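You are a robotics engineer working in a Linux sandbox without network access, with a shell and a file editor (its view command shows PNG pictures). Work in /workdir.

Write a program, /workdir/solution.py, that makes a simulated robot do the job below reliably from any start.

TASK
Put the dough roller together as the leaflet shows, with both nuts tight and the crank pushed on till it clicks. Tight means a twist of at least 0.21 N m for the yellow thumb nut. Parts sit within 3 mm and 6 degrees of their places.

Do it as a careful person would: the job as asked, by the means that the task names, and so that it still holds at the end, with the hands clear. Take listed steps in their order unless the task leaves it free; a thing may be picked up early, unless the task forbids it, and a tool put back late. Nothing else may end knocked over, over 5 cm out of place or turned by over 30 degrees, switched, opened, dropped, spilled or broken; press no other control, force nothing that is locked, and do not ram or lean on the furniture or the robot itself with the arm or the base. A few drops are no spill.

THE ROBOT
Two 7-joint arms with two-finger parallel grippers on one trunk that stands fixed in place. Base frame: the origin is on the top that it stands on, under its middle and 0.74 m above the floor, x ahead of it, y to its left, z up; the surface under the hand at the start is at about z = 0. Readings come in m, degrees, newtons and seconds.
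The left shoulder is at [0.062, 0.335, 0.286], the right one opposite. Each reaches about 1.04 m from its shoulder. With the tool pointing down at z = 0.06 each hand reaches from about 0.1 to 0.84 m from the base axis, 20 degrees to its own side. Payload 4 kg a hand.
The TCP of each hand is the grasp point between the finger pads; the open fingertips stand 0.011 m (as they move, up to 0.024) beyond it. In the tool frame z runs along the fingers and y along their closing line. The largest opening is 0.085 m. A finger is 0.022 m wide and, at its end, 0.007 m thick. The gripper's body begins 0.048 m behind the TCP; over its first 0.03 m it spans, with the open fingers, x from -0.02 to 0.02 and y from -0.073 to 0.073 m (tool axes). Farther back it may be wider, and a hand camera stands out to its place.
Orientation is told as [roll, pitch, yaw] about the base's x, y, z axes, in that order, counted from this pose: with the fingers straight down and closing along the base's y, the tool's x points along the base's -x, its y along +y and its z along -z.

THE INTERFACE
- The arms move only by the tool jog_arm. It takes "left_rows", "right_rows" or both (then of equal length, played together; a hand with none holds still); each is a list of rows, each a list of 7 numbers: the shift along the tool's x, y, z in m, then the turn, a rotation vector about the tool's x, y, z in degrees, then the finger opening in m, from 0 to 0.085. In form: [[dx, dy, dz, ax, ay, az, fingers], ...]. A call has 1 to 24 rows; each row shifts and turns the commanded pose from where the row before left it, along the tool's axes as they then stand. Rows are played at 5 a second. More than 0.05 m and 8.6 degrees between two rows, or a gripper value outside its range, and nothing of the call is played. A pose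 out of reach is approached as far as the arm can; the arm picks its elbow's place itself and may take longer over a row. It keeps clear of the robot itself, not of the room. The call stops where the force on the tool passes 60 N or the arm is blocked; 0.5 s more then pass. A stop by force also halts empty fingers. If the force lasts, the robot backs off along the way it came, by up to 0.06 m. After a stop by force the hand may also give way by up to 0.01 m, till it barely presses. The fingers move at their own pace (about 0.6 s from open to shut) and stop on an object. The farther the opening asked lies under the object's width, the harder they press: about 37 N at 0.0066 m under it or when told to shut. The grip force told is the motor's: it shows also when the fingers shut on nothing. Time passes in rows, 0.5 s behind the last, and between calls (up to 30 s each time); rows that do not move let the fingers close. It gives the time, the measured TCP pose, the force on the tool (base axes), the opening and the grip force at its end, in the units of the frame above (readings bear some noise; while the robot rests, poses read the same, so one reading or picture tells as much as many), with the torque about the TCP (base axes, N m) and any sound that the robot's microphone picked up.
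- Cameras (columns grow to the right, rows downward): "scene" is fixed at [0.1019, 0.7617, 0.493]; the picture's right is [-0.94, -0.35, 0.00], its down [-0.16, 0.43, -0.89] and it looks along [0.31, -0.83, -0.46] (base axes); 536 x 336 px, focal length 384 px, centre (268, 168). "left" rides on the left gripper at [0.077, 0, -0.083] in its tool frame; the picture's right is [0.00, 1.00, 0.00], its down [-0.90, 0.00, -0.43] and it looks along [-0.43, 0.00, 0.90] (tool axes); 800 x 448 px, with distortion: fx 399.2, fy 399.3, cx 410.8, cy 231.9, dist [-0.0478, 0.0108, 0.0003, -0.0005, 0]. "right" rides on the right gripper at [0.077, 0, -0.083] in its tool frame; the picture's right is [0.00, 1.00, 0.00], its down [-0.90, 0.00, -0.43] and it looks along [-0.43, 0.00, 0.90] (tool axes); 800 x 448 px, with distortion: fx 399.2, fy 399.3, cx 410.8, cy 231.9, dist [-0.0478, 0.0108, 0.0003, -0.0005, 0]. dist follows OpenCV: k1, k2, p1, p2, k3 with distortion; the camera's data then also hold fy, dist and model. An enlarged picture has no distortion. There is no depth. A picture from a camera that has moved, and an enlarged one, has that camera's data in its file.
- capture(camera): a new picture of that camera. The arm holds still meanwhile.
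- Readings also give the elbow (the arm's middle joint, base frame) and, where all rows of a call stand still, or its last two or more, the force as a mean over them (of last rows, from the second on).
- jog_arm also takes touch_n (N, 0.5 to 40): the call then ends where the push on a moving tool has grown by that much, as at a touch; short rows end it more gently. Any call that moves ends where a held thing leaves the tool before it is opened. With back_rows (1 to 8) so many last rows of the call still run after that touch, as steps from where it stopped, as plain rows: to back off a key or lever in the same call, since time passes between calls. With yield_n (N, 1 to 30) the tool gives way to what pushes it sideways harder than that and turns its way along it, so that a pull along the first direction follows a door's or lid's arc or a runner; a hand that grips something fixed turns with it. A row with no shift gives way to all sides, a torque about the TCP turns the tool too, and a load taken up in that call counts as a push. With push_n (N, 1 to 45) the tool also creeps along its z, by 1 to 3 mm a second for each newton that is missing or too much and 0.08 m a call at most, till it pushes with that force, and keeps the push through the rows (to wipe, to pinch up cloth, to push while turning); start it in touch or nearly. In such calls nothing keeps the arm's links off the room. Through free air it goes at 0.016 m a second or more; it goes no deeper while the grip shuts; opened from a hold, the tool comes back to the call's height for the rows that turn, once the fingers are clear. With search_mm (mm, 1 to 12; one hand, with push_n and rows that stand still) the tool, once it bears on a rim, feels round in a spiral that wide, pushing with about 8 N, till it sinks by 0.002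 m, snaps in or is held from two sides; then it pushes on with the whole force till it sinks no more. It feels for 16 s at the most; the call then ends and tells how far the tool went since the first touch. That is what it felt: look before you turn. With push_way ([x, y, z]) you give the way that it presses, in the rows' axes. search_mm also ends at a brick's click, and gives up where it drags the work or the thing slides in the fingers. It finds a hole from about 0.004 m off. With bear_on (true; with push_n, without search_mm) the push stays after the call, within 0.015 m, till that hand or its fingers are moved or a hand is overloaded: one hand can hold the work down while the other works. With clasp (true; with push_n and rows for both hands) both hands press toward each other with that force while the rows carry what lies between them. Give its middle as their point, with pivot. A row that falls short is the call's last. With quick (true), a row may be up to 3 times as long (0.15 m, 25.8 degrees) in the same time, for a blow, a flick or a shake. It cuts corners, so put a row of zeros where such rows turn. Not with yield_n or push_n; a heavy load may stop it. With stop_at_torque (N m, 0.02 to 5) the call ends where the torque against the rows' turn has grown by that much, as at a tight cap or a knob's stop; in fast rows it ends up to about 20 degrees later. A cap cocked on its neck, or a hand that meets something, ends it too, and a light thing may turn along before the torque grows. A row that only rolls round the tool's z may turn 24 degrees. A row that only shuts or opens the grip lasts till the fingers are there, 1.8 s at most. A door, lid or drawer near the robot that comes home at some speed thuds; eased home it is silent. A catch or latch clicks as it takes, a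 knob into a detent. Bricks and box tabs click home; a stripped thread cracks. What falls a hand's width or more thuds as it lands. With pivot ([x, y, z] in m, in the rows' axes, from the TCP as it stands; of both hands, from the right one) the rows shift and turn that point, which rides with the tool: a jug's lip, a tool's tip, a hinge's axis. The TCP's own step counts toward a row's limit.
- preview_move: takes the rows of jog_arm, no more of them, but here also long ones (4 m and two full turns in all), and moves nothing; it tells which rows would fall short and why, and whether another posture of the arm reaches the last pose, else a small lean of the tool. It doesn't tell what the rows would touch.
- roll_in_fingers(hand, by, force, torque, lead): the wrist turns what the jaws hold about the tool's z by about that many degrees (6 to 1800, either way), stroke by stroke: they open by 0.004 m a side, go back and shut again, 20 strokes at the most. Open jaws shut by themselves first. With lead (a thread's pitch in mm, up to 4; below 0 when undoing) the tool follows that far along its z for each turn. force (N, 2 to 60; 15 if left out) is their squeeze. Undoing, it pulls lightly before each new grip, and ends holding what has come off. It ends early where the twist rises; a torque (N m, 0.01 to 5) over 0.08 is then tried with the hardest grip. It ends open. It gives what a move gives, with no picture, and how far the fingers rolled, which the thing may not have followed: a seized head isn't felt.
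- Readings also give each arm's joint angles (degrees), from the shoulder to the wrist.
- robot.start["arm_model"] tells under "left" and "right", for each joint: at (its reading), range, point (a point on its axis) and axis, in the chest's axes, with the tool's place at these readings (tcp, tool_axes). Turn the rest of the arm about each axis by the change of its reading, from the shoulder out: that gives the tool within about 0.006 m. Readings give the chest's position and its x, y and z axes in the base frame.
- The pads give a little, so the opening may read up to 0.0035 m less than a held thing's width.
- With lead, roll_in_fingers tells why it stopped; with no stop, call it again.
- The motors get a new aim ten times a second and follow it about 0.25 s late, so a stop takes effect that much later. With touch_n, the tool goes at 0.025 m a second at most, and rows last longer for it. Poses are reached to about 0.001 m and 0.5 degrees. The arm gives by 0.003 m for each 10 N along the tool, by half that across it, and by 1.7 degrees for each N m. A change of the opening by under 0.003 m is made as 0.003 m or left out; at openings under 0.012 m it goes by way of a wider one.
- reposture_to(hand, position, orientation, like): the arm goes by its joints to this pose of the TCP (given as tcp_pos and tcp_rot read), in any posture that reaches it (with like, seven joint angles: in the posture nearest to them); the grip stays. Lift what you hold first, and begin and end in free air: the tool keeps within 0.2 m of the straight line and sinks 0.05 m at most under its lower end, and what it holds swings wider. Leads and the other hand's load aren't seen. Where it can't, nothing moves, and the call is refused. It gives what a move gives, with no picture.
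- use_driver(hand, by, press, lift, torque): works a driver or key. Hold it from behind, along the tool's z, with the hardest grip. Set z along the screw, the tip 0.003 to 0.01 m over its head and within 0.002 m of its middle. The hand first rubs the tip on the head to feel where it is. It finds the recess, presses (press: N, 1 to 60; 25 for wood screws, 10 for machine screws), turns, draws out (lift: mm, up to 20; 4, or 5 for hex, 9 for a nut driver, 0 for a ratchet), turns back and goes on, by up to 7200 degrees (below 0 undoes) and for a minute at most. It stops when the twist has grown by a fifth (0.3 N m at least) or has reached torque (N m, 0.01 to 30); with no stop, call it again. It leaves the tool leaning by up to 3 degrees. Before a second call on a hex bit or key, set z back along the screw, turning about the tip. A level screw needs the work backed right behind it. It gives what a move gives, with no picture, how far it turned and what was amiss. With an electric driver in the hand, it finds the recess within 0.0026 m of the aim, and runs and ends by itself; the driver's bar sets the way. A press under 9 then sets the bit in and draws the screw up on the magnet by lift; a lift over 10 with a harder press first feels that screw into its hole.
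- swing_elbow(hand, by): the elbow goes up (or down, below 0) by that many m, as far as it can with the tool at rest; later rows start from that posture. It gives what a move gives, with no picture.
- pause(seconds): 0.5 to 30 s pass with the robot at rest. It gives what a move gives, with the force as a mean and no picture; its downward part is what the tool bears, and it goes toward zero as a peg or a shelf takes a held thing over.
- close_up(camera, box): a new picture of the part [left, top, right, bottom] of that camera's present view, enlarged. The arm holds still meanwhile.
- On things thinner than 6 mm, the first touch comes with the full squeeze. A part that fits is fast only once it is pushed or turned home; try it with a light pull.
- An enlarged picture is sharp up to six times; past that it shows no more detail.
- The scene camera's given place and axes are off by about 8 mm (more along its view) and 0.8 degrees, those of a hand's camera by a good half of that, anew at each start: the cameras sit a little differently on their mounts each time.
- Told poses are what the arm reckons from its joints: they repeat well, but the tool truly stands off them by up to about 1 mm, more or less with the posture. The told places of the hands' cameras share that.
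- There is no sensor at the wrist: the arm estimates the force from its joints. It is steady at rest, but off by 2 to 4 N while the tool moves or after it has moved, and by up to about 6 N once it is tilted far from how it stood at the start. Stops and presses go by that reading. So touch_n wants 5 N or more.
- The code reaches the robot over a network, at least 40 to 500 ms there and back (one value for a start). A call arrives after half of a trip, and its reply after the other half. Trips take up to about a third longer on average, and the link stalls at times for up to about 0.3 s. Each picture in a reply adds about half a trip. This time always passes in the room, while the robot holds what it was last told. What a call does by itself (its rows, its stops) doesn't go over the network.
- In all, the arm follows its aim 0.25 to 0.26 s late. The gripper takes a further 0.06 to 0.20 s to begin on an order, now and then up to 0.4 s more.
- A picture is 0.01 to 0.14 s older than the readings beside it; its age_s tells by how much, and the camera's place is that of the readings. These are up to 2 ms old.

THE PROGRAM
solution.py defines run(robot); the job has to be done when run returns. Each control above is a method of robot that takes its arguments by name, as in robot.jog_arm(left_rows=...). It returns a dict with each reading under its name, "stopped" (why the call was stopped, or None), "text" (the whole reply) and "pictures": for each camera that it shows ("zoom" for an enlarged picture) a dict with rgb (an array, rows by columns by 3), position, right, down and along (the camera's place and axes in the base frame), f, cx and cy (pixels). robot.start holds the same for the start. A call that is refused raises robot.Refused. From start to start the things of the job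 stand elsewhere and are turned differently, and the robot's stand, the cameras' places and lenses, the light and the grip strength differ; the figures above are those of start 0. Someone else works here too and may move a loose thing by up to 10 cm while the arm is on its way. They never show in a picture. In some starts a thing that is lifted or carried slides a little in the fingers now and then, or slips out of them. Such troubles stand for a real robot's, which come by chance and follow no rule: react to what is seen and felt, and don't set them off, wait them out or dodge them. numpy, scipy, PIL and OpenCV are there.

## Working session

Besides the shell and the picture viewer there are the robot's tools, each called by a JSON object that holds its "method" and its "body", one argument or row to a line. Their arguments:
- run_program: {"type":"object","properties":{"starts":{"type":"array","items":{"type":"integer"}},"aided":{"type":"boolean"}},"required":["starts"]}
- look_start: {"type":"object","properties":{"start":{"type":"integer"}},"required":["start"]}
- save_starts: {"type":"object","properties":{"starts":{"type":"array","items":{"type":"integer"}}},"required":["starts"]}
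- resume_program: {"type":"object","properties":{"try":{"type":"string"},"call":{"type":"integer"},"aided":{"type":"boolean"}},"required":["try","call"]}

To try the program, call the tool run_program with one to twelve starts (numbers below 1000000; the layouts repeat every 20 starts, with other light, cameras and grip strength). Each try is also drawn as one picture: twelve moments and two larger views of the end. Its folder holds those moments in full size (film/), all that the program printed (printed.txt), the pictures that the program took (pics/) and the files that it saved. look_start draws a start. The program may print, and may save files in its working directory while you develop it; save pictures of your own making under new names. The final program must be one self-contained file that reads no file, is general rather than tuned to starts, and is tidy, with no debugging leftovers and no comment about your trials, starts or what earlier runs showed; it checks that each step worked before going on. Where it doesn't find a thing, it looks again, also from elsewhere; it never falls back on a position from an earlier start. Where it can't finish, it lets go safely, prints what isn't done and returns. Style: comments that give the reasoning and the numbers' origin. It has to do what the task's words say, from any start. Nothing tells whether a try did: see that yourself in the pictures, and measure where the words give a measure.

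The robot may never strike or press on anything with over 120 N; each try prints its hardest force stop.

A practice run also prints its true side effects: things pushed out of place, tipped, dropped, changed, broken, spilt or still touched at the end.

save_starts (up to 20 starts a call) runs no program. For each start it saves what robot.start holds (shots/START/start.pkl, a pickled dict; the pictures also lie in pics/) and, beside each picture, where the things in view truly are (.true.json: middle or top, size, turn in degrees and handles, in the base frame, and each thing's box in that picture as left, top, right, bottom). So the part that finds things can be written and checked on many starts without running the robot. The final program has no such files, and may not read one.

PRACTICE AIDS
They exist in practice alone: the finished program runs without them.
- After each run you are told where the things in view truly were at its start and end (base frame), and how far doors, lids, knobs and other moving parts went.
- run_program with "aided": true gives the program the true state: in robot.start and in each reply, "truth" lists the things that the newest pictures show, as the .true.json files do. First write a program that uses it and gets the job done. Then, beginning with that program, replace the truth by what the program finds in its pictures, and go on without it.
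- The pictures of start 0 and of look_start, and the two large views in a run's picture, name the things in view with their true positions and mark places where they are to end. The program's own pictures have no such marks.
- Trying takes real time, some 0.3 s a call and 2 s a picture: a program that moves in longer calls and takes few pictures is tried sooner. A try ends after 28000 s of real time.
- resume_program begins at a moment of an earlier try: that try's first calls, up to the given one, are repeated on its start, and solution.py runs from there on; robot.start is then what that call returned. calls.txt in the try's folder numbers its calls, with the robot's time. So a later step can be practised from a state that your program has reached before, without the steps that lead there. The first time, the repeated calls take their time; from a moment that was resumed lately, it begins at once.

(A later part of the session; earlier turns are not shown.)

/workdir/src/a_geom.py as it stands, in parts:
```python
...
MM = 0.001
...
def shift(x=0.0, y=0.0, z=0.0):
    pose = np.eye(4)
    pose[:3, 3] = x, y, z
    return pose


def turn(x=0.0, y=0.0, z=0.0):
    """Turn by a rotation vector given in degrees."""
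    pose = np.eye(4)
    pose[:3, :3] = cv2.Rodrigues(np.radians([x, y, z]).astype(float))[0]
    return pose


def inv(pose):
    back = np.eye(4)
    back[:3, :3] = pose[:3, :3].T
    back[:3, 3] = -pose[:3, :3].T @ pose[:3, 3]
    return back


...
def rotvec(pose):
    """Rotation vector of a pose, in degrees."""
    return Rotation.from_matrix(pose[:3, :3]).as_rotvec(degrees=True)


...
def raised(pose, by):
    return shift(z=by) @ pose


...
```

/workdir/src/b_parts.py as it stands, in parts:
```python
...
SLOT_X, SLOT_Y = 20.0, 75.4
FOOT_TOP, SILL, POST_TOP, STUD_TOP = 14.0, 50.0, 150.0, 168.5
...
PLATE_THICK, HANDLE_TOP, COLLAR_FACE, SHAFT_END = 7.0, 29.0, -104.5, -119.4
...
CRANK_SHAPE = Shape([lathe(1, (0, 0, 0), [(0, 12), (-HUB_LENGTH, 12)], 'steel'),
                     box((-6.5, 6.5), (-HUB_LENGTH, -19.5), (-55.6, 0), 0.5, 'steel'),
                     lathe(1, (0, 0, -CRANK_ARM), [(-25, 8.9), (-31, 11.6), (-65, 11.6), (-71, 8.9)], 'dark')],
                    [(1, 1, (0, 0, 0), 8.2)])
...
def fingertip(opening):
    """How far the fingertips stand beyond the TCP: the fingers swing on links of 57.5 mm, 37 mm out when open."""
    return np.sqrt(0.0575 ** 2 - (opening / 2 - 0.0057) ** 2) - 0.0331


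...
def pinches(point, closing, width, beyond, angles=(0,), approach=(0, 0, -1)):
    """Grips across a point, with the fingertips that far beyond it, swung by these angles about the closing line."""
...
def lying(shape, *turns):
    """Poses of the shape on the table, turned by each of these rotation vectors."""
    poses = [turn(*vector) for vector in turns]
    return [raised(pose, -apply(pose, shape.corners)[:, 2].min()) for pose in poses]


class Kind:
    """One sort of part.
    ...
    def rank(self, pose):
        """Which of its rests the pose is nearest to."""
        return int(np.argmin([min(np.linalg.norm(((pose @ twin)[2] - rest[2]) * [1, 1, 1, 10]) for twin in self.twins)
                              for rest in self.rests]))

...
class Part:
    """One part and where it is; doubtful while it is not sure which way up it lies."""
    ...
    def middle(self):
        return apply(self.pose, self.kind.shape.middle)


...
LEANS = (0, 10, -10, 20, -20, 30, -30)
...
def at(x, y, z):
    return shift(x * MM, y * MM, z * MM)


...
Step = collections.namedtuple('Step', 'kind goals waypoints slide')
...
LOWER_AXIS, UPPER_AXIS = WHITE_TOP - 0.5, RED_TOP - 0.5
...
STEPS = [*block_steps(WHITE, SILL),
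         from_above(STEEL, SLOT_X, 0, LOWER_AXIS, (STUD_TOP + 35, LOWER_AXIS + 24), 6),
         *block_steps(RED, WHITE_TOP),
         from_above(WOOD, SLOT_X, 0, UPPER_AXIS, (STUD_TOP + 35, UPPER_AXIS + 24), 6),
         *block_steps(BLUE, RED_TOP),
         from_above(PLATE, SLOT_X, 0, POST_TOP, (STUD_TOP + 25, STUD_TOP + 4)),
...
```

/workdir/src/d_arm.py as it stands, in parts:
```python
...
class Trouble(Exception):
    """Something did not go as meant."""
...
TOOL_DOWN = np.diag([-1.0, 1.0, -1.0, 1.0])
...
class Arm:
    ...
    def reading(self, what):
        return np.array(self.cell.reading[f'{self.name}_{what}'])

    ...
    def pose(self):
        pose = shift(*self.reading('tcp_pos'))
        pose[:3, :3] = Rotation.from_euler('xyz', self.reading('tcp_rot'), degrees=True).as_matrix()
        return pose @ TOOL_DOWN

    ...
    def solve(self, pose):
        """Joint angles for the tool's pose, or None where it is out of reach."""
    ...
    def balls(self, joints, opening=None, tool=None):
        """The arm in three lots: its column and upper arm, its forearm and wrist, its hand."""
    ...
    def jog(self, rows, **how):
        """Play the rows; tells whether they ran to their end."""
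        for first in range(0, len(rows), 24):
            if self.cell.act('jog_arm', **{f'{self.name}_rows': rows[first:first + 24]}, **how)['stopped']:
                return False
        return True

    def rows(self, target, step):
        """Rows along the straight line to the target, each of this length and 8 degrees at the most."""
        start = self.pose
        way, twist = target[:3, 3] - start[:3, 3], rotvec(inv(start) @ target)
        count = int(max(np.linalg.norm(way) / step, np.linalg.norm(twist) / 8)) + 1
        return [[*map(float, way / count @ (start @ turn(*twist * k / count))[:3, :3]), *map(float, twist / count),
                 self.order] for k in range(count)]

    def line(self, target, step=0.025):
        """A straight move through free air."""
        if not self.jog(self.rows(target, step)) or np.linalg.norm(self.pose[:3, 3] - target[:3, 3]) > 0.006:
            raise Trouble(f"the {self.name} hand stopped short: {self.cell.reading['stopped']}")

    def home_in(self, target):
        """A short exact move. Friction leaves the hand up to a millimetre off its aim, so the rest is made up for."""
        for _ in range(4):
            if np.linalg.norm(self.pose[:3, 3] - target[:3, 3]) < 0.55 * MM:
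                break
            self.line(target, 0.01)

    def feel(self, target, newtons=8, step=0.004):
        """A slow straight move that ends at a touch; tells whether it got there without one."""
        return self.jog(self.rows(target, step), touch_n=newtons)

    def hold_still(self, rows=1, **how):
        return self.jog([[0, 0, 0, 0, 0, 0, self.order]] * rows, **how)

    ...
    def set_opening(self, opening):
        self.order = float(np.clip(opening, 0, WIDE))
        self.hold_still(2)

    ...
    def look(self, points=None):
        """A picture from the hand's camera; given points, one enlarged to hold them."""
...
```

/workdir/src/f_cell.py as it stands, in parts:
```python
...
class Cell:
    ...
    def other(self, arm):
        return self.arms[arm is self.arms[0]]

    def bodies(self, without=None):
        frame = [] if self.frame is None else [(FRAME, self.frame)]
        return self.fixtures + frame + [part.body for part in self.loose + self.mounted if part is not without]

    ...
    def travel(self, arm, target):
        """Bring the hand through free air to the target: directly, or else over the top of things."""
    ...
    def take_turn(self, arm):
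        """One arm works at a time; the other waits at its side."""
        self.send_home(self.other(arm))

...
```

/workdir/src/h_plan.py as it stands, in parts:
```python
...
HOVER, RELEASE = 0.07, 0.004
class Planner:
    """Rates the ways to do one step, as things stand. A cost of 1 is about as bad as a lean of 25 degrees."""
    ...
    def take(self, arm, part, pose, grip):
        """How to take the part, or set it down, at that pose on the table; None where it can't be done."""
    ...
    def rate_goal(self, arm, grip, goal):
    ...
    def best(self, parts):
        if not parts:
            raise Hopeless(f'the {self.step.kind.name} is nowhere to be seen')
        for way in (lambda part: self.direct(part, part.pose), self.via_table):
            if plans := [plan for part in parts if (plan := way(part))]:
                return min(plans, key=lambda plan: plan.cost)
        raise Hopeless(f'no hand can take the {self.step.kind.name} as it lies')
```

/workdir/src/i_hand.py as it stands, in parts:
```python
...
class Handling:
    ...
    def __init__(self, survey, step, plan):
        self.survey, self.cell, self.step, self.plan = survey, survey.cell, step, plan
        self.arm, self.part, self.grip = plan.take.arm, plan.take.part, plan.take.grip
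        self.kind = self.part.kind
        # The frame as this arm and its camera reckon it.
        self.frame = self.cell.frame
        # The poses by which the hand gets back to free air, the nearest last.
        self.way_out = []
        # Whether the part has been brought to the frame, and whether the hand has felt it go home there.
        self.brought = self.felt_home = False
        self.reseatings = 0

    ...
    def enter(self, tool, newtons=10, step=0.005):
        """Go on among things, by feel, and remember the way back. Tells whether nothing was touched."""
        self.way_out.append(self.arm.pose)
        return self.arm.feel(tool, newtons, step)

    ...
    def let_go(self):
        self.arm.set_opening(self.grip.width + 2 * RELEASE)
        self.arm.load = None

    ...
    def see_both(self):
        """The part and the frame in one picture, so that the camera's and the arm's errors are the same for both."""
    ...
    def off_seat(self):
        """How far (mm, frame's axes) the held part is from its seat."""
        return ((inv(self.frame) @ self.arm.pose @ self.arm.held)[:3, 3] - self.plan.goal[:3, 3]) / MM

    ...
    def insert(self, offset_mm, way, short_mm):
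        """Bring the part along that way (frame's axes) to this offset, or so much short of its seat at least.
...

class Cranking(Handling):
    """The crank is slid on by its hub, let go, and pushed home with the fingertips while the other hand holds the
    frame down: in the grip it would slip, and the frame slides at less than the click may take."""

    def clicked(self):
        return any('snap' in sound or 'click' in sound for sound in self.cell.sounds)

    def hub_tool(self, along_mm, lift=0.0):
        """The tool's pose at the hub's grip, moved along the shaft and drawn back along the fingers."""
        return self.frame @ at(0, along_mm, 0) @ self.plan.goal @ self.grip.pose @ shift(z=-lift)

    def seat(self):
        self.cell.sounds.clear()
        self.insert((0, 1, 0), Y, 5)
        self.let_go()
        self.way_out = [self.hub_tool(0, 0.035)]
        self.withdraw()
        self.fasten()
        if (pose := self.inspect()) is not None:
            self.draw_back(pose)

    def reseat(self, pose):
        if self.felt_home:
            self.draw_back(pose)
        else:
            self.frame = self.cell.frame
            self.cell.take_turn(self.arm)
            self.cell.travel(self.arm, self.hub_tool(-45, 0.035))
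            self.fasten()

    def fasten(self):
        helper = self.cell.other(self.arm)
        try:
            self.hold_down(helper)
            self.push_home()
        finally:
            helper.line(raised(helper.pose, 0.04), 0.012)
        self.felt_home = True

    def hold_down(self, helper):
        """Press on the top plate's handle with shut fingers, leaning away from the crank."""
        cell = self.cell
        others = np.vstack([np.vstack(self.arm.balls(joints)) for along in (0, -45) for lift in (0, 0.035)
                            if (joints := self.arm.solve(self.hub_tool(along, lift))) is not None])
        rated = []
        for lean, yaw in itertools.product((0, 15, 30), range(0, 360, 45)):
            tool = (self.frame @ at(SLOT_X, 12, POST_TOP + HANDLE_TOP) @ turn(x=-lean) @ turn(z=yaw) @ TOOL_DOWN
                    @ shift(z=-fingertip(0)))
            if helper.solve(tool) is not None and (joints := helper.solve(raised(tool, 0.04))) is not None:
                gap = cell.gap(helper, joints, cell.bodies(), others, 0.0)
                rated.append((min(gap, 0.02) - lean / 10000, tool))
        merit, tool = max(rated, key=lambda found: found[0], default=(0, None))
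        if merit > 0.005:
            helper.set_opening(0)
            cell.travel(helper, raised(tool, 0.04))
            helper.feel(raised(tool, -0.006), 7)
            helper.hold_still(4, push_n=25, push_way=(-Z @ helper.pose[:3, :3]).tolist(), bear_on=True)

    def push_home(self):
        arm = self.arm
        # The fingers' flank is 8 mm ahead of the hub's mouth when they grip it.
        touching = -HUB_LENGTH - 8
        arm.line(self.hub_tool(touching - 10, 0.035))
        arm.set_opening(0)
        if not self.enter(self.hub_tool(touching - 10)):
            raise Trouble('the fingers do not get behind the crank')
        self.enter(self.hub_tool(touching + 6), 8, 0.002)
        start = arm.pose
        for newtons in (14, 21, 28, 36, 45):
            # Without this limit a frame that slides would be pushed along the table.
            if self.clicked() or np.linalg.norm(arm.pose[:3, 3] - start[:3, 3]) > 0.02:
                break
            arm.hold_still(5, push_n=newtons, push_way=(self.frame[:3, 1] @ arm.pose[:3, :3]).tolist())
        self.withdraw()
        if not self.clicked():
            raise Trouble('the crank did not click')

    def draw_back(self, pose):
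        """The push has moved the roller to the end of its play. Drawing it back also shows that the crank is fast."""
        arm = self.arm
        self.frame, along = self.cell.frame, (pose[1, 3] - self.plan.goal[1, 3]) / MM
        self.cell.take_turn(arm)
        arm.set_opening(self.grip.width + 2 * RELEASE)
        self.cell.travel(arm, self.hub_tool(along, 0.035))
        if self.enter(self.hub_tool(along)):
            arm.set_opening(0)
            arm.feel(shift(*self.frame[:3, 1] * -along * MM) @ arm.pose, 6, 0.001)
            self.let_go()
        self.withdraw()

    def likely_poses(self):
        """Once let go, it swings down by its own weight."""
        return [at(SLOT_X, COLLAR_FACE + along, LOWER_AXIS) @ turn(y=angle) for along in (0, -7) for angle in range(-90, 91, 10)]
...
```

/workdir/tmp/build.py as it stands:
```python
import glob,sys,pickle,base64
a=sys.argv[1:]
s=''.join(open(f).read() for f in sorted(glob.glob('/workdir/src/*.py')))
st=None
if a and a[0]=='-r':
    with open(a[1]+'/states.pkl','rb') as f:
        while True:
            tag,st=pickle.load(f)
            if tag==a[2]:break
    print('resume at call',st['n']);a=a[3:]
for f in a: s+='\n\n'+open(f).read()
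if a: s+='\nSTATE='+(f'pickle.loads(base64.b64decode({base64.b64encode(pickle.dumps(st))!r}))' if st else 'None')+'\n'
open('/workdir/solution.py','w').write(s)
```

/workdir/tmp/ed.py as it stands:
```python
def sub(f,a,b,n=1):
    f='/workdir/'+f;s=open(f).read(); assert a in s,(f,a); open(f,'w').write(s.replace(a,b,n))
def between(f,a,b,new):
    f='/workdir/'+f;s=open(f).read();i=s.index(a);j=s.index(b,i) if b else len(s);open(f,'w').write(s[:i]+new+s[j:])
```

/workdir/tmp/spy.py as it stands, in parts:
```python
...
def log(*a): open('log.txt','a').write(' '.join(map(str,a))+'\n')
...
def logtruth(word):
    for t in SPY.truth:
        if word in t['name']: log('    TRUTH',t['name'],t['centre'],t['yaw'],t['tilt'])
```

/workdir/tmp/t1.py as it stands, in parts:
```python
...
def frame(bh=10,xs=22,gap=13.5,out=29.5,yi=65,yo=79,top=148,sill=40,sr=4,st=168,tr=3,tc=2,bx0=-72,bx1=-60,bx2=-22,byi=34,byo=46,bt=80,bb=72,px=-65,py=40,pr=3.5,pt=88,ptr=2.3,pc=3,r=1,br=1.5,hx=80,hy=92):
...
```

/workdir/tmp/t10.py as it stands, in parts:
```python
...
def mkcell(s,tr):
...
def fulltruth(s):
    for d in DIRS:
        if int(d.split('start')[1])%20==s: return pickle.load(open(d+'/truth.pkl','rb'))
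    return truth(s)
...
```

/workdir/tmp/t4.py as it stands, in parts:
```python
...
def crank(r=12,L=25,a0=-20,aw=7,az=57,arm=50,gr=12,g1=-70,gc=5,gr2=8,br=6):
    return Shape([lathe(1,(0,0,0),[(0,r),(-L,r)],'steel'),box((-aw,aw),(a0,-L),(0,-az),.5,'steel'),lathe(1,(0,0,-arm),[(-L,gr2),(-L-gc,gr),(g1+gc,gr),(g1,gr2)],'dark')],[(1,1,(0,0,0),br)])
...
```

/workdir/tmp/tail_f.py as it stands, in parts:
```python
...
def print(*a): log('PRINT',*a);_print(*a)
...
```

View /workdir/tmp/a.png

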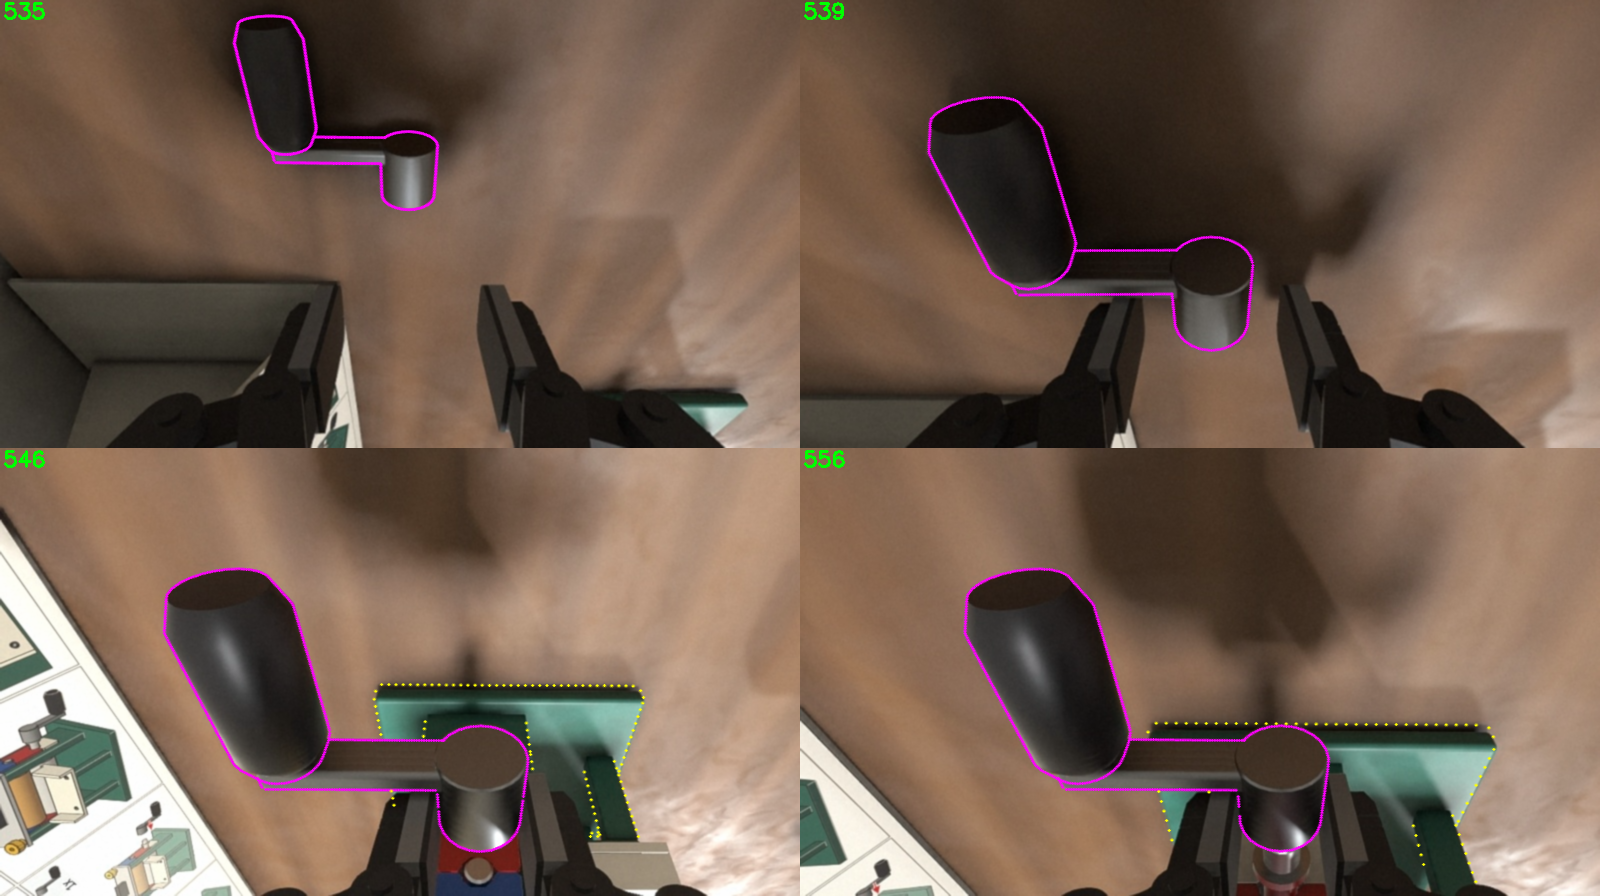

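```bash
cd /workdir && mkdir -p bak/ctx5a && cp src/*.py bak/ctx5a/ && cat > tmp/e1.py <<'EOF'
from ed import *
between('src/i_hand.py','class Cranking(Handling):',None,'''class Cranking(Handling):
    """The crank falls off the shaft till it has clicked, so it is pushed home in the grip. The frame slides at some
    25 N, which is not much more than the click takes, so the other hand holds it down meanwhile."""

    def clicked(self):
        return any('snap' in sound or 'click' in sound for sound in self.cell.sounds)

    def hub_tool(self, along_mm, lift=0.0):
        """The tool's pose at the hub's grip, moved along the shaft and drawn back along the fingers."""
        return self.frame @ at(0, along_mm, 0) @ self.plan.goal @ self.grip.pose @ shift(z=-lift)

    def seat(self):
        self.cell.sounds.clear()
        self.insert((0, 0, 0), Y, 4)
        self.hold_down()
        self.push_home()
        self.centre()

    def withdraw(self):
        super().withdraw()
        helper = self.cell.other(self.arm)
        while self.helpers_way_out:
            helper.line(self.helpers_way_out.pop(), 0.012)

    def hold_down(self):
        """Press on the top plate's handle with the other hand's shut fingers, leaning away from the crank."""
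        cell, helper = self.cell, self.cell.other(self.arm)
        others = np.vstack([np.vstack(self.arm.balls(joints)) for along in (5, -35) for lift in (0, 0.035)
                            if (joints := self.arm.solve(self.hub_tool(along, lift))) is not None])
        rated = []
        for lean, yaw in itertools.product((0, 15, 30), range(0, 360, 45)):
            tool = (self.frame @ at(SLOT_X, 12, POST_TOP + HANDLE_TOP) @ turn(x=-lean) @ turn(z=yaw) @ TOOL_DOWN
                    @ shift(z=-fingertip(0)))
            if helper.solve(tool) is not None and (joints := helper.solve(raised(tool, 0.04))) is not None:
                gap = cell.gap(helper, joints, cell.bodies(), others, 0.0)
                rated.append((min(gap, 0.02) - lean / 10000, tool))
        merit, tool = max(rated, key=lambda found: found[0], default=(0, None))
        if merit > 0.005:
            helper.set_opening(0)
            cell.travel(helper, raised(tool, 0.04))
            self.helpers_way_out = [raised(tool, 0.04)]
            helper.feel(raised(tool, -0.006), 7)
            helper.hold_still(4, push_n=25, push_way=(-Z @ helper.pose[:3, :3]).tolist(), bear_on=True)

    def push_home(self):
        arm = self.arm
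        for newtons in (14, 19, 24, 30, 36):
            arm.hold_still(4, push_n=newtons, push_way=(self.frame[:3, 1] @ arm.pose[:3, :3]).tolist())
            if self.clicked():
                self.felt_home = True
                return
            # Beyond this the hub has slid so far in the fingers that they bear on the frame, or the frame slides.
            if self.off_seat()[1] > 15:
                break
        raise Trouble('the crank did not click')

    def centre(self):
        """The push has moved the roller to the end of its play, and the hub in the fingers."""
        arm = self.arm
        arm.line(shift(*self.frame[:3, 1] * -3 * MM) @ arm.pose, 0.002)
        arm.held = inv(arm.pose) @ self.frame @ at(0, 2, 0) @ self.plan.goal
        self.see_both()
        arm.home_in(shift(*self.frame[:3, 1] * -self.off_seat()[1] * MM) @ arm.pose)
        self.let_go()
        self.way_out = [self.hub_tool(0, 0.035), self.hub_tool(0)]

    def reseat(self, pose):
        arm = self.arm
        self.frame, along = self.cell.frame, (pose[1, 3] - self.plan.goal[1, 3]) / MM
        self.cell.take_turn(arm)
        arm.set_opening(self.grip.width + 2 * RELEASE)
        self.cell.travel(arm, self.hub_tool(along, 0.035))
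        if self.enter(self.hub_tool(along)):
            arm.set_opening(0)
            arm.feel(shift(*self.frame[:3, 1] * -along * MM) @ arm.pose, 6, 0.001)
            self.let_go()
        self.withdraw()

    def likely_poses(self):
        """Once let go, it swings down by its own weight."""
        return [at(SLOT_X, COLLAR_FACE + along, LOWER_AXIS) @ turn(y=angle) for along in (0, -7) for angle in range(-90, 91, 10)]

    def in_place(self, pose):
        return self.felt_home and np.linalg.norm(pose[:3, 3] - self.plan.goal[:3, 3]) < 0.003
''')
sub('src/i_hand.py','''        self.way_out = []
        # Whether''','''        self.way_out, self.helpers_way_out = [], []
        # Whether''')
between('src/d_arm.py','    def line(self, target, step=0.025):','    def home_in','''    def line(self, target, step=0.025):
        """A straight move through free air. Rows count from the arm's aim, which lies ahead of it after a push."""
        for _ in range(3):
            if not self.jog(self.rows(target, step)):
                break
            if np.linalg.norm(self.pose[:3, 3] - target[:3, 3]) < 0.003:
                return
        if self.cell.reading['stopped'] or np.linalg.norm(self.pose[:3, 3] - target[:3, 3]) > 0.006:
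            raise Trouble(f"the {self.name} hand stopped short: {self.cell.reading['stopped']}")

''')
EOF
python3 tmp/e1.py && cat > tmp/tail_c.py <<'EOF'
def push_home(self):
    arm=self.arm
    for newtons in range(8,38,2):
        arm.hold_still(4, push_n=newtons, push_way=(self.frame[:3, 1] @ arm.pose[:3, :3]).tolist())
        log('RAMP',newtons,self.off_seat(),self.clicked())
        if newtons in(8,14,18,22,26,30,36):
            v=arm.look();logtruth('crank');logtruth('steel')
    self.felt_home=True
Cranking.push_home=push_home
EOF
python3 tmp/build.py -r runs/014_start12 s12 tmp/spy.py tmp/tail_f.py tmp/tail_c.py
```

```text
resume at call 529
```

{"method": "resume_program", "body": {
  "try": "014_start12",
  "call": 529,
  "aided": true
}}

```text
start 12: the program ran to its end; ended at 1343 s after 79 calls; force stops 0; side effects: none; picture: runs/018_start12/film.png
truly, at the start (base frame, m): white bearing block middle [0.245, 0.151, 0.013], turned -29.0 degrees; white bearing block middle [0.448, -0.459, 0.013], turned -14.0 degrees; red bearing block middle [0.23, 0.377, 0.021], turned 26.0 degrees; red bearing block middle [0.238, -0.229, 0.021], turned -109.0 degrees; blue bearing block middle [0.187, -0.091, 0.015], turned -125.0 degrees; blue bearing block middle [0.294, -0.228, 0.015], turned 16.0 degrees; steel roller middle [0.379, 0.229, 0.034], turned 11.0 degrees; wooden roller middle [0.455, 0.259, 0.034], turned 11.0 degrees; top plate middle [0.249, -0.441, 0.015], turned -159.0 degrees; feed table middle [0.461, -0.225, 0.013], turned -138.0 degrees; crank middle [0.533, -0.369, 0.012], turned -1.0 degrees; yellow thumb nut middle [0.103, -0.146, 0.009], turned -149.0 degrees; yellow thumb nut middle [0.313,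 -0.319, 0.009], turned 164.0 degrees; leaflet middle [0.647, -0.053, 0.133], turned -91.0 degrees; roller rest middle [0.416, 0.251, 0.018], turned -79.0 degrees; dough roller frame middle [0.315, -0.04, 0.084], turned -90.0 degrees
truly, at the end (base frame, m): white bearing block middle [0.335, -0.115, 0.063], turned -90.0 degrees; white bearing block middle [0.335, 0.036, 0.063], turned 90.0 degrees; red bearing block middle [0.335, -0.115, 0.098], turned 90.0 degrees; red bearing block middle [0.335, 0.036, 0.098], turned -90.0 degrees; blue bearing block middle [0.334, 0.036, 0.134], turned -90.0 degrees; blue bearing block middle [0.335, -0.115, 0.134], turned 90.0 degrees; steel roller middle [0.335, -0.056, 0.076], turned -180.0 degrees; wooden roller middle [0.335, -0.038, 0.119], turned 177.0 degrees; top plate middle [0.336, -0.041, 0.165], turned 90.0 degrees; feed table middle [0.273, -0.04, 0.103], turned -90.0 degrees; crank middle [0.334, -0.18, 0.051], turned 179.0 degrees; yellow thumb nut middle [0.314, 0.035, 0.166], turned -168.0 degrees; yellow thumb nut middle [0.357, -0.115, 0.166], turned 174.0 degrees
```

```bash
cd /workdir && tmp/lg runs/018_start12 200 | awk '/^OFF/{f=1} f' | grep -v TEXT | head -90
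```

```text
OFF [-0.5 0.4 0.48]
 #557 t1269 jog l 2 [300.1 470. 399.6] [0.2 -0.1 179.9] F [-0.8 -0.1 -2.1] w 0.0 25.9 
 #558 t1274 rep l [334.8 -29.3 241.7] [0.3 0. 0.2] F [0.1 1.4 0. ] w 0.0 26.2 
 #559 t1278 jog l 12 {'touch_n': 7} [334.7 -28.9 203.2] [-0.1 -0.1 0.3] F [0.1 0.7 0. ] w 0.0 26.0 TOUCH12
 #560 t1279 jog l 4 {'push_n': 25, , 'bear_on': True} [334.8 -28.8 203.1] [-0.4 -0.3 0.3] F [-4.2 7.1 25.8] w 0.0 21.9 
 #561 t1280 jog r 4 {'push_n': 8, } [335.5 -150.7 93.7] [0.4 -16.6 90.3] F [0.4 -7.2 -0.1] w 23.9 31.8 
RAMP 8 [0.09 3.11 0.19] False
 TRUTH crank [0.361, -0.177, 0.075] 0.0 90
 TRUTH steel roller [0.335, -0.052, 0.076] 19.0 90
 #564 t1284 jog r 4 {'push_n': 10, } [335.6 -150.6 93.6] [0.4 -16.6 90.3] F [-0.2 -10.4 0.6] w 23.9 31.9 
RAMP 10 [0.19 3.21 0.09] False
 #565 t1285 jog r 4 {'push_n': 12, } [335.6 -150.5 93.6] [0.4 -16.6 90.3] F [0. -12.4 0.8] w 23.9 32.3 
RAMP 12 [0.19 3.31 0.09] False
 #566 t1286 jog r 4 {'push_n': 14, } [335.2 -149.5 94.1] [0.4 -16.4 90.3] F [-0.4 -12.5 1.1] w 23.9 31.6 {'heard': 'snap'}
RAMP 14 [-0.21 4.25 0.56] True
 TRUTH crank [0.36, -0.176, 0.075] 0.0 90
 TRUTH steel roller [0.335, -0.052, 0.076] 35.0 90
 #569 t1290 jog r 4 {'push_n': 16, } [335.4 -149.4 94.1] [0.5 -16.4 90.2] F [-1.3 -16.1 1.7] w 23.9 31.8 
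RAMP 16 [-0.03 4.35 0.56] True
 #570 t1291 jog r 4 {'push_n': 18, } [335.4 -147.7 93.7] [0.4 -16.3 90.2] F [-0.1 -15.5 1.9] w 23.9 31.4 
RAMP 18 [0.01 6.01 0.14] True
 TRUTH crank [0.36, -0.176, 0.075] 0.0 90
 TRUTH steel roller [0.335, -0.052, 0.076] 171.0 90
 #573 t1294 jog r 4 {'push_n': 20, } [335.2 -144.3 93.6] [0.4 -16.3 90.2] F [-0.5 -15.2 -0.1] w 23.6 32.1 
RAMP 20 [-0.17 9.41 0.04] True
 #574 t1296 jog r 4 {'push_n': 22, } [335.2 -144.1 93.6] [0.5 -16.1 90. ] F [-1. -21.8 1.2] w 23.6 32.2 
RAMP 22 [-0.18 9.55 0.01] True
 TRUTH crank [0.36, -0.176, 0.075] 0.0 90
 TRUTH steel roller [0.335, -0.052, 0.076] 180.0 90
 #577 t1299 jog r 4 {'push_n': 24, } [335.2 -143.9 93.6] [0.6 -15.9 90. ] F [-1.5 -24.4 1.9] w 23.6 31.7 
RAMP 24 [-0.21 9.69 -0.02] True
 #578 t1301 jog r 4 {'push_n': 26, } [335.1 -143.6 93.6] [0.5 -15.8 90. ] F [-1. -26.1 2.3] w 23.6 32.3 
RAMP 26 [-0.28 9.95 -0.03] True
 TRUTH crank [0.36, -0.176, 0.075] 0.0 90
 TRUTH steel roller [0.335, -0.052, 0.076] 180.0 90
 #581 t1304 jog r 4 {'push_n': 28, } [335.1 -142.9 93.7] [0.5 -15.8 89.9] F [-0.2 -27. 2. ] w 23.6 32.0 
RAMP 28 [-0.26 10.65 0.07] True
 #582 t1305 jog r 4 {'push_n': 30, } [335.2 -142.6 93.7] [0.5 -15.6 89.9] F [-1.1 -31.3 3. ] w 23.6 31.5 
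RAMP 30 [-0.16 10.89 0.04] True
 TRUTH crank [0.36, -0.176, 0.075] 0.0 90
 TRUTH steel roller [0.335, -0.052, 0.076] -180.0 90
 #585 t1309 jog r 4 {'push_n': 32, } [335.2 -142.5 93.7] [0.5 -15.5 89.8] F [-0.5 -33.4 3.1] w 23.6 31.9 
RAMP 32 [-0.14 10.96 0.02] True
 #586 t1310 jog r 4 {'push_n': 34, } [335.2 -142.5 93.7] [0.6 -15.5 89.8] F [-1.9 -34.2 3.4] w 23.6 31.6 
RAMP 34 [-0.18 10.96 0.02] True
 #587 t1312 jog r 4 {'push_n': 36, } [335.2 -142.4 93.7] [0.6 -15.4 89.7] F [-1.4 -36.2 3.9] w 23.6 31.8 
RAMP 36 [-0.16 11.02 0.01] True
 TRUTH crank [0.36, -0.176, 0.075] 0.0 90
 TRUTH steel roller [0.335, -0.052, 0.076] -179.0 90
 #590 t1314 jog r 2 [335.3 -142.4 93.7] [0.6 -15.5 89.8] F [-1.8 -28.9 3.4] w 23.6 31.7 
 fit see_load crank q 0.62 moved [-0.6 2.14 0.79] [-0.16 0.6 -0.08]
 fit see_frame frame q 0.52 moved [-0.07 0.33 -0.18] [0. -0.01 -0.05]
 #593 t1317 jog r 1 [335.4 -142.5 93.6] [0.5 -15.7 89.9] F [-1. -21. 2.1] w 23.6 31.7 
 #594 t1318 jog r 1 [335.4 -142.6 93.6] [0.5 -16. 90. ] F [0. -12.8 0.6] w 23.6 31.6 
 #595 t1319 jog r 1 [335.5 -142.7 93.7] [0.6 -16.1 90.1] F [-0.3 -4.1 -1.4] w 23.6 31.5 
 #596 t1320 jog r 1 [335.4 -142.8 93.8] [0.6 -16. 90. ] F [0.7 -0.5 -2.7] w 23.6 31.1 
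 #597 t1320 jog r 1 [334.7 -145.8 94. ] [0.5 -15.9 90. ] F [-0.2 3.2 -1.8] w 23.6 31.7 
 #598 t1321 jog r 1 [335.1 -146.3 93.5] [0.4 -15.8 90.1] F [-1.8 4. -1.2] w 23.6 31.8 
 #599 t1322 jog r 2 [335.4 -146.5 93.8] [0.9 -15.6 89.5] F [0.2 3.4 -0.1] w 31.5 0.1 
 #600 t1323 jog r 1 [335.3 -153.3 93.3] [-0.1 -15. 90.2] F [-0.1 3.4 0.6] w 31.5 0.1 
 #601 t1324 jog r 3 [335.2 -162.5 126.7] [-0.1 -15. 90.2] F [0. 2.7 0.2] w 31.9 0.1 
 #602 t1326 jog l 4 [335. -28.8 228.1] [0.3 0.1 0.2] F [0.7 1.4 -0.7] w 0.0 26.0 
 #603 t1327 jog l 2 [334.8 -28.9 242.2] [-0.2 0.3 0.2] F [0. 1. -2.5] w 0.0 26.3 
 #604 t1333 rep l [300.3 469.8 400.1] [0.1 0. -179.9] F [1. 1. -2.3] w 0.0 25.6 
 #605 t1336 rep r [412.2 -270.2 207.7] [0.2 -24.7 119.9] F [0.5 2.4 0.6] w 31.5 0.2 
 fit inspect frame q 0.58 moved [0.45 -1.23 -0.05] [-0. 0.01 0.24]
 VIEW 607 0.32 0.67
INSPECT crank (([-1.81, 0.06, 0.78]), ([0.56, 90.32, -0.14])) frame [315.5 -41.03] 0.3
 TRUTH crank [0.334, -0.18, 0.051] 179.0 90
 TRUTH dough roller frame [0.315, -0.04, 0.084] -90.0 0
SNAP s13 607
 #608 t1342 rep r [299.9 -470.3 400.3] [0. 0.2 179.9] F [0.9 2.4 -1.6] w 31.5 0.2 
```

```bash
cd /workdir && cat tmp/t10.py; sed -n 1,60p tmp/dev.py
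```

```text
# planner feasibility on the 20 true layouts
from data import *
from lay import truth
class R:
    Refused=Exception
def mkcell(s,tr):
    r=R();r.start=pickle.load(open(f'shots/{s}/start.pkl','rb'));c=Cell(r)
    T={t['name']:t for t in tr};F=T['dough roller frame']['centre'];c.frame=shift(*F[:2])
    c.set_table(np.array([[-.08,F[1]-.65],[F[0]+.42,F[1]+.64]]))
    L=T['leaflet'];c.fixtures.append((LEAFLET,shift(*L['centre'][:2])@turn(z=L['yaw']+90)@shift(-.096,0,.003)@turn(y=LEAFLET_LEAN)))
    c.loose=[Part(KIND[t['name']],truepose(t)) for t in tr if t['name'] in KIND]
    ro=[p.pose for p in c.loose if p.kind in(STEEL,WOOD)]
    c.fixtures.append((ROLLER_REST,shift(*(ro[0][:2,3]+ro[1][:2,3])/2)@turn(z=heading(ro[0]))))
    return c
def fulltruth(s):
    for d in DIRS:
        if int(d.split('start')[1])%20==s: return pickle.load(open(d+'/truth.pkl','rb'))
    return truth(s)
if __name__=='__main__':
  for s in map(int,sys.argv[1:]) if len(sys.argv)>1 else range(20):
    c=mkcell(s,fulltruth(s));out=[];t0=time.time()
    for st in STEPS:
        parts=[p for p in c.loose if p.kind is st.kind];o=st.kind.name[:2]+':'
        try:
          while parts:
            p=Planner(c,st,collections.Counter()).best(parts);t=p.take
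            if p.goal is None:
                o+=f'[{t.part.middle[:2].round(2)}{t.arm.name[0]}{t.cost:.1f}/t{tilt_of(t.part.pose@t.grip.pose):.0f}>{p.table_pose[:2,3].round(2)}]';t.part.pose=p.table_pose;continue
            T=c.frame@p.goal@t.grip.pose
            o+=f'{t.arm.name[0]}{p.cost:.0f}'+(f'/d{p.slide*1000:.0f}' if st.kind is STEEL else '');c.loose.remove(t.part);break
        except Trouble:
            o+=f'NONE{parts[0].middle[:2].round(2)}';c.loose.remove(parts[0])
        out.append(o)
        c.mounted.append(Part(st.kind,c.frame@st.goals[0]))
    print(s,' '.join(out),round(time.time()-t0))
import sys,glob,pickle,json,os
for _f in sorted(glob.glob('/workdir/src/*.py')):exec(compile(open(_f).read(),_f,'exec'))
np.set_printoptions(precision=3,suppress=True,linewidth=200)
def loadpic(f): return list(pickle.load(open(f,'rb'))['pictures'].values())[0]
def draw(v,bodies,scale=1,crop=None,col=(255,0,255)):
    im=np.clip(v.rgb,0,255).astype(np.uint8)[:,:,::-1]
    P=[]
    for sh,T in bodies:
        p,n=outline(v,sh,T,600)
        if len(p):P.append(v.project(apply(T,p)))
    P=np.vstack(P) if P else np.zeros((0,2))
    o=np.zeros(2)
    if crop and len(P):
        c=(P.min(0)+P.max(0))/2;r=(P.max(0)-P.min(0)).max()*.65;scale=crop/2/r;o=c-r
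        im=cv2.warpAffine(im,np.array([[scale,0,-o[0]*scale],[0,scale,-o[1]*scale]]),(crop,crop),flags=cv2.INTER_CUBIC)
    else: im=cv2.warpAffine(im,np.array([[scale,0,0],[0,scale,0.]]),(int(im.shape[1]*scale),int(im.shape[0]*scale)))
    for q in (P-o)*scale: cv2.circle(im,(int(q[0]*8),int(q[1]*8)),7,col,-1,cv2.LINE_AA,3)
    return im
def sheet(ims,c,out='/workdir/tmp/a.png'):
    H=max(i.shape[0] for i in ims);W=max(i.shape[1] for i in ims)
    o=[np.pad(i,((0,H-i.shape[0]),(0,W-i.shape[1]),(0,0))) for i in ims]
    while len(o)%c:o.append(np.zeros((H,W,3),np.uint8))
    m=np.vstack([np.hstack(o[i:i+c]) for i in range(0,len(o),c)])
    if m.shape[1]>1900: m=cv2.resize(m,None,fx=1900/m.shape[1],fy=1900/m.shape[1],interpolation=cv2.INTER_AREA)
    cv2.imwrite(out,m)
def dimfit(make,dims,groups,free,reaches=(6,4,3,2.5,2.5),camslack=None,verbose=True):
    """groups: list of [views,pose,slack]; each group has own pose. dims dict; free names"""
    dims=dict(dims)
    for reach in reaches:
        sh=make(**dims);shs={k:make(**{**dims,k:dims[k]+.1}) for k in free}
        n=len(free)+6*len(groups);N=np.zeros((n,n));b=np.zeros(n);N[:len(free),:len(free)]=np.eye(len(free))/4
        q=[]
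        for gi,g in enumerate(groups):
            views,T,sl=g;o=len(free)+6*gi;N[o:o+6,o:o+6]+=np.eye(6)
            for v in views:
                m=Match(v,sh,T,reach,600)
                if not len(m.points):continue
                gap,bel=m.misfit(T,reach*.4);px=v.project(apply(T,m.points));q.append(m.misfit(T,1.5)[1].mean())
                J=np.zeros((len(px),n));J[:,o:o+6]=m.gradient(T)@sl
                from scipy.spatial import cKDTree
                for j,k in enumerate(free):
                    p2,n2=outline(v,shs[k],T,600);px2=v.project(apply(T,p2))
                    d,i=cKDTree(np.c_[px2,n2*200]).query(np.c_[px,m.normals*200])
                    dd=((px2[i]-px)*m.normals).sum(1)/.1;lim=v.f*MM/apply(inv(v.pose)@T,m.points)[:,2]*1.5
                    J[:,j]=np.where((d<12)&(np.abs(dd)<lim),dd,0)
                N+=(J*bel[:,None]).T@J;b+=(J*bel[:,None]).T@gap
        x=np.linalg.solve(N,b)
        for j,k in enumerate(free):dims[k]+=x[j]
        for gi,g in enumerate(groups):g[1]=nudged(g[1],g[2]@x[len(free)+6*gi:len(free)+6*gi+6])
    sd=np.sqrt(np.diag(np.linalg.inv(N)))
    if verbose:print({k:(round(float(dims[k]),2),round(float(sd[j]),2)) for j,k in enumerate(free)},'q',np.round(q,2))
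    return dims
```

```bash
cd /workdir && cat > tmp/e2.py <<'EOF'
from ed import *
between('src/b_parts.py','# The crank is held by its hub','def at(x, y, z)','''# The crank is held by its arm's faces, midway between hub and handle: then a pad pushes it on, not just friction.
CRANK = Kind('crank', CRANK_SHAPE, lying(CRANK_SHAPE, (0, -90, 0), (0, 90, 0)), [],
             [grip for up in (1, -1) for grip in pinches((0, -22.25, -25), Y, 5.5, 5, approach=(-up, 0, 0))],
             [grip for up in (1, -1) for grip in pinches((0, -3.5, 0), Z, 24, 5, LEANS, (-up, 0, 0))])


''')
between('src/b_parts.py','         # The crank goes on with its arm about level',None,'''         # The crank goes on at any angle.
         Step(CRANK, [at(SLOT_X, COLLAR_FACE, LOWER_AXIS) @ turn(y=angle) for angle in range(-170, 180, 10)],
              [(0, -45, 60), (0, -35, 0), (0, SHAFT_END - COLLAR_FACE - 5, 0)], 0)]
''')
EOF
python3 tmp/e2.py && cat > tmp/t20.py <<'EOF'
from t10 import *
for s in range(20):
    c=mkcell(s,fulltruth(s))
    c.loose=[p for p in c.loose if p.kind is CRANK]
    c.mounted=[Part(st.kind,c.frame@st.goals[0]) for st in STEPS[:-1]]
    pl=Planner(c,STEPS[-1],collections.Counter());o=[]
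    for arm in c.arms:
        for gi,g in enumerate(CRANK.grips):
            r=[(round(rotvec(goal)[1]),round(f[0],1)) for goal in STEPS[-1].goals if (f:=pl.rate_goal(arm,g,goal))]
            t=pl.take(arm,c.loose[0],c.loose[0].pose,g)
            if r and (s<2 or t): o.append(f'{arm.name[0]}{gi} take {t and round(t.cost,1)} best {min(r,key=lambda x:x[1])} rng {r[0][0]}..{r[-1][0]}')
    t0=time.time()
    try:p=pl.best(c.loose);b=(p.take.arm.name,round(p.cost,1),p.goal is None)
    except Trouble: b=None
    print(s,c.frame[:2,3],c.loose[0].middle[:2],CRANK.rank(c.loose[0].pose),b,round(time.time()-t0,1),' | '.join(o))
EOF
python3 tmp/t20.py
```

```text
0 [ 0.315 -0.04 ] [ 0.556 -0.252] 0 ('right', np.float64(2.3), False) 0.1 l1 take None best (-60, np.float64(2.0)) rng -60..-60 | l2 take None best (60, np.float64(2.0)) rng 60..60 | l3 take None best (60, np.float64(2.0)) rng 60..60 | r1 take 0.5 best (-60, np.float64(1.8)) rng -60..-40
1 [ 0.315 -0.14 ] [ 0.544 -0.492] 0 ('right', np.float64(2.3), False) 0.1 r1 take 0.5 best (-60, np.float64(1.8)) rng -60..-40
2 [0.315 0.06 ] [ 0.518 -0.279] 0 ('right', np.float64(2.3), False) 0.1 r1 take 0.5 best (-60, np.float64(1.8)) rng -60..-40
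3 [0.265 0.11 ] [ 0.513 -0.188] 0 ('right', np.float64(2.3), False) 0.1 l1 take 0.7 best (-60, np.float64(1.9)) rng -60..-40 | r1 take 0.5 best (-60, np.float64(1.8)) rng -60..-40
4 [0.315 0.11 ] [ 0.539 -0.236] 0 ('right', np.float64(2.4), False) 0.1 r1 take 0.5 best (-60, np.float64(1.9)) rng -60..-40
5 [0.315 0.01 ] [ 0.551 -0.246] 0 ('right', np.float64(2.3), False) 0.1 r1 take 0.5 best (-60, np.float64(1.8)) rng -60..-40
6 [0.315 0.16 ] [ 0.474 -0.145] 0 ('right', np.float64(2.4), False) 0.1 l1 take 0.6 best (-60, np.float64(1.9)) rng -60..-40 | r1 take 0.5 best (-60, np.float64(1.9)) rng -60..-40
7 [0.265 0.11 ] [ 0.425 -0.248] 0 ('right', np.float64(2.2), False) 0.1 l1 take 0.7 best (-60, np.float64(1.9)) rng -60..-40 | r1 take 0.4 best (-60, np.float64(1.8)) rng -60..-40
8 [0.315 0.01 ] [ 0.559 -0.301] 0 ('right', np.float64(2.3), False) 0.1 r1 take 0.5 best (-60, np.float64(1.8)) rng -60..-40
9 [0.265 0.16 ] [ 0.452 -0.198] 0 ('right', np.float64(2.3), False) 0.1 l1 take 0.6 best (-60, np.float64(1.8)) rng -60..-40 | r1 take 0.4 best (-60, np.float64(1.9)) rng -60..-40
10 [0.315 0.16 ] [ 0.376 -0.223] 0 ('right', np.float64(2.3), False) 0.2 l1 take 1.1 best (-60, np.float64(1.9)) rng -60..-40 | r1 take 0.3 best (-60, np.float64(1.9)) rng -60..-40
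11 [ 0.265 -0.09 ] [ 0.464 -0.454] 0 ('right', np.float64(2.1), False) 0.1 r1 take 0.4 best (-60, np.float64(1.7)) rng -60..-40
12 [ 0.315 -0.04 ] [ 0.533 -0.369] 0 ('right', np.float64(2.3), False) 0.1 r1 take 0.5 best (-60, np.float64(1.8)) rng -60..-40
13 [0.315 0.11 ] [ 0.383 -0.103] 0 ('right', np.float64(2.3), False) 0.2 l1 take 0.5 best (-60, np.float64(1.9)) rng -60..-40 | r1 take 0.4 best (-60, np.float64(1.9)) rng -60..-40
14 [ 0.315 -0.04 ] [ 0.478 -0.395] 0 ('right', np.float64(2.2), False) 0.1 r1 take 0.4 best (-60, np.float64(1.8)) rng -60..-40
15 [0.265 0.11 ] [ 0.418 -0.195] 0 ('right', np.float64(2.2), False) 0.2 l1 take 0.6 best (-60, np.float64(1.9)) rng -60..-40 | r1 take 0.4 best (-60, np.float64(1.8)) rng -60..-40
16 [0.315 0.11 ] [ 0.4   -0.238] 0 ('right', np.float64(2.2), False) 0.2 l1 take 0.7 best (-60, np.float64(1.9)) rng -60..-40 | r1 take 0.4 best (-60, np.float64(1.9)) rng -60..-40
17 [0.265 0.11 ] [ 0.385 -0.245] 0 ('right', np.float64(2.2), False) 0.2 l1 take 0.7 best (-60, np.float64(1.9)) rng -60..-40 | r1 take 0.3 best (-60, np.float64(1.8)) rng -60..-40
18 [0.315 0.06 ] [ 0.475 -0.277] 0 ('right', np.float64(2.3), False) 0.1 r1 take 0.4 best (-60, np.float64(1.8)) rng -60..-40
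19 [0.315 0.06 ] [ 0.597 -0.214] 0 ('right', np.float64(3.4), True) 0.5 
```

```bash
cd /workdir && cat > tmp/t21.py <<'EOF'
from t10 import *
for s in (1,6,11):
    c=mkcell(s,fulltruth(s));c.loose=[]
    c.mounted=[Part(st.kind,c.frame@st.goals[0]) for st in STEPS[:-1]]
    pl=Planner(c,STEPS[-1],collections.Counter())
    for arm in c.arms:
        for gi,g in enumerate(CRANK.grips):
            o=[]
            for a in range(-170,180,10):
                T=c.frame@at(SLOT_X,COLLAR_FACE,LOWER_AXIS)@turn(y=a)@g.pose
                gp=pl.gap(arm,T,g.width+.008,c.bodies())
                if gp>-.012:o.append(f'{a}:{gp*1000:.0f}')
            print(s,arm.name,gi,' '.join(o))
for g in CRANK.grips: print((turn(y=-60)@g.pose)[:3,:3].T.round(1).tolist())
EOF
python3 tmp/t21.py
```

```text
1 left 0 -120:-10 -110:-10 -80:-9 -70:1
1 left 1 -120:-10 -110:-10 -80:-9 -70:1
1 left 2 70:1 80:-8 90:-9 100:-10
1 left 3 70:1 80:-8 90:-9 100:-10
1 right 0 
1 right 1 -80:-9 -70:1 -60:6 -50:5 -40:5
1 right 2 
1 right 3 90:-9 100:-10 130:-10 140:-7 150:-1
6 left 0 -130:-9 -120:-10 -110:-10
6 left 1 -140:-7 -120:-10 -110:-10 -80:-9 -70:1 -60:6 -50:5 -40:5 -30:-4
6 left 2 50:1 60:6 70:1 80:-8 90:-9
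6 left 3 40:-11 70:1 80:-8 90:-9 100:-10 130:-10 140:-7 150:-1
6 right 0 -140:-7 -130:-9 -120:-10 -110:-10
6 right 1 -120:-10 -110:-10 -80:-9 -70:1 -60:6 -50:5 -40:5 -30:-3
6 right 2 40:-11 50:1 60:6 70:1 80:-8 90:-9
6 right 3 60:6 70:1 80:-8 90:-9 100:-10 130:-10 140:-7 150:-1
11 left 0 -120:-10 -110:-10 -80:-9 -70:1 -60:6 -50:5
11 left 1 -120:-10 -110:-10 -80:-9 -70:1 -60:6 -50:5
11 left 2 70:1 80:-8 90:-9 100:-10 130:-10 140:-7
11 left 3 70:1 80:-8 90:-9 100:-10 130:-10 140:-7
11 right 0 
11 right 1 -80:-9 -70:1 -60:6 -50:5 -40:5
11 right 2 
11 right 3 100:-10 130:-10 140:-7 150:-1
[[-0.9, 0.0, 0.5], [0.0, 1.0, 0.0], [-0.5, 0.0, -0.9]]
[[0.9, 0.0, -0.5], [0.0, -1.0, -0.0], [-0.5, 0.0, -0.9]]
[[0.9, 0.0, -0.5], [0.0, 1.0, 0.0], [0.5, 0.0, 0.9]]
[[-0.9, 0.0, 0.5], [-0.0, -1.0, 0.0], [0.5, 0.0, 0.9]]
```

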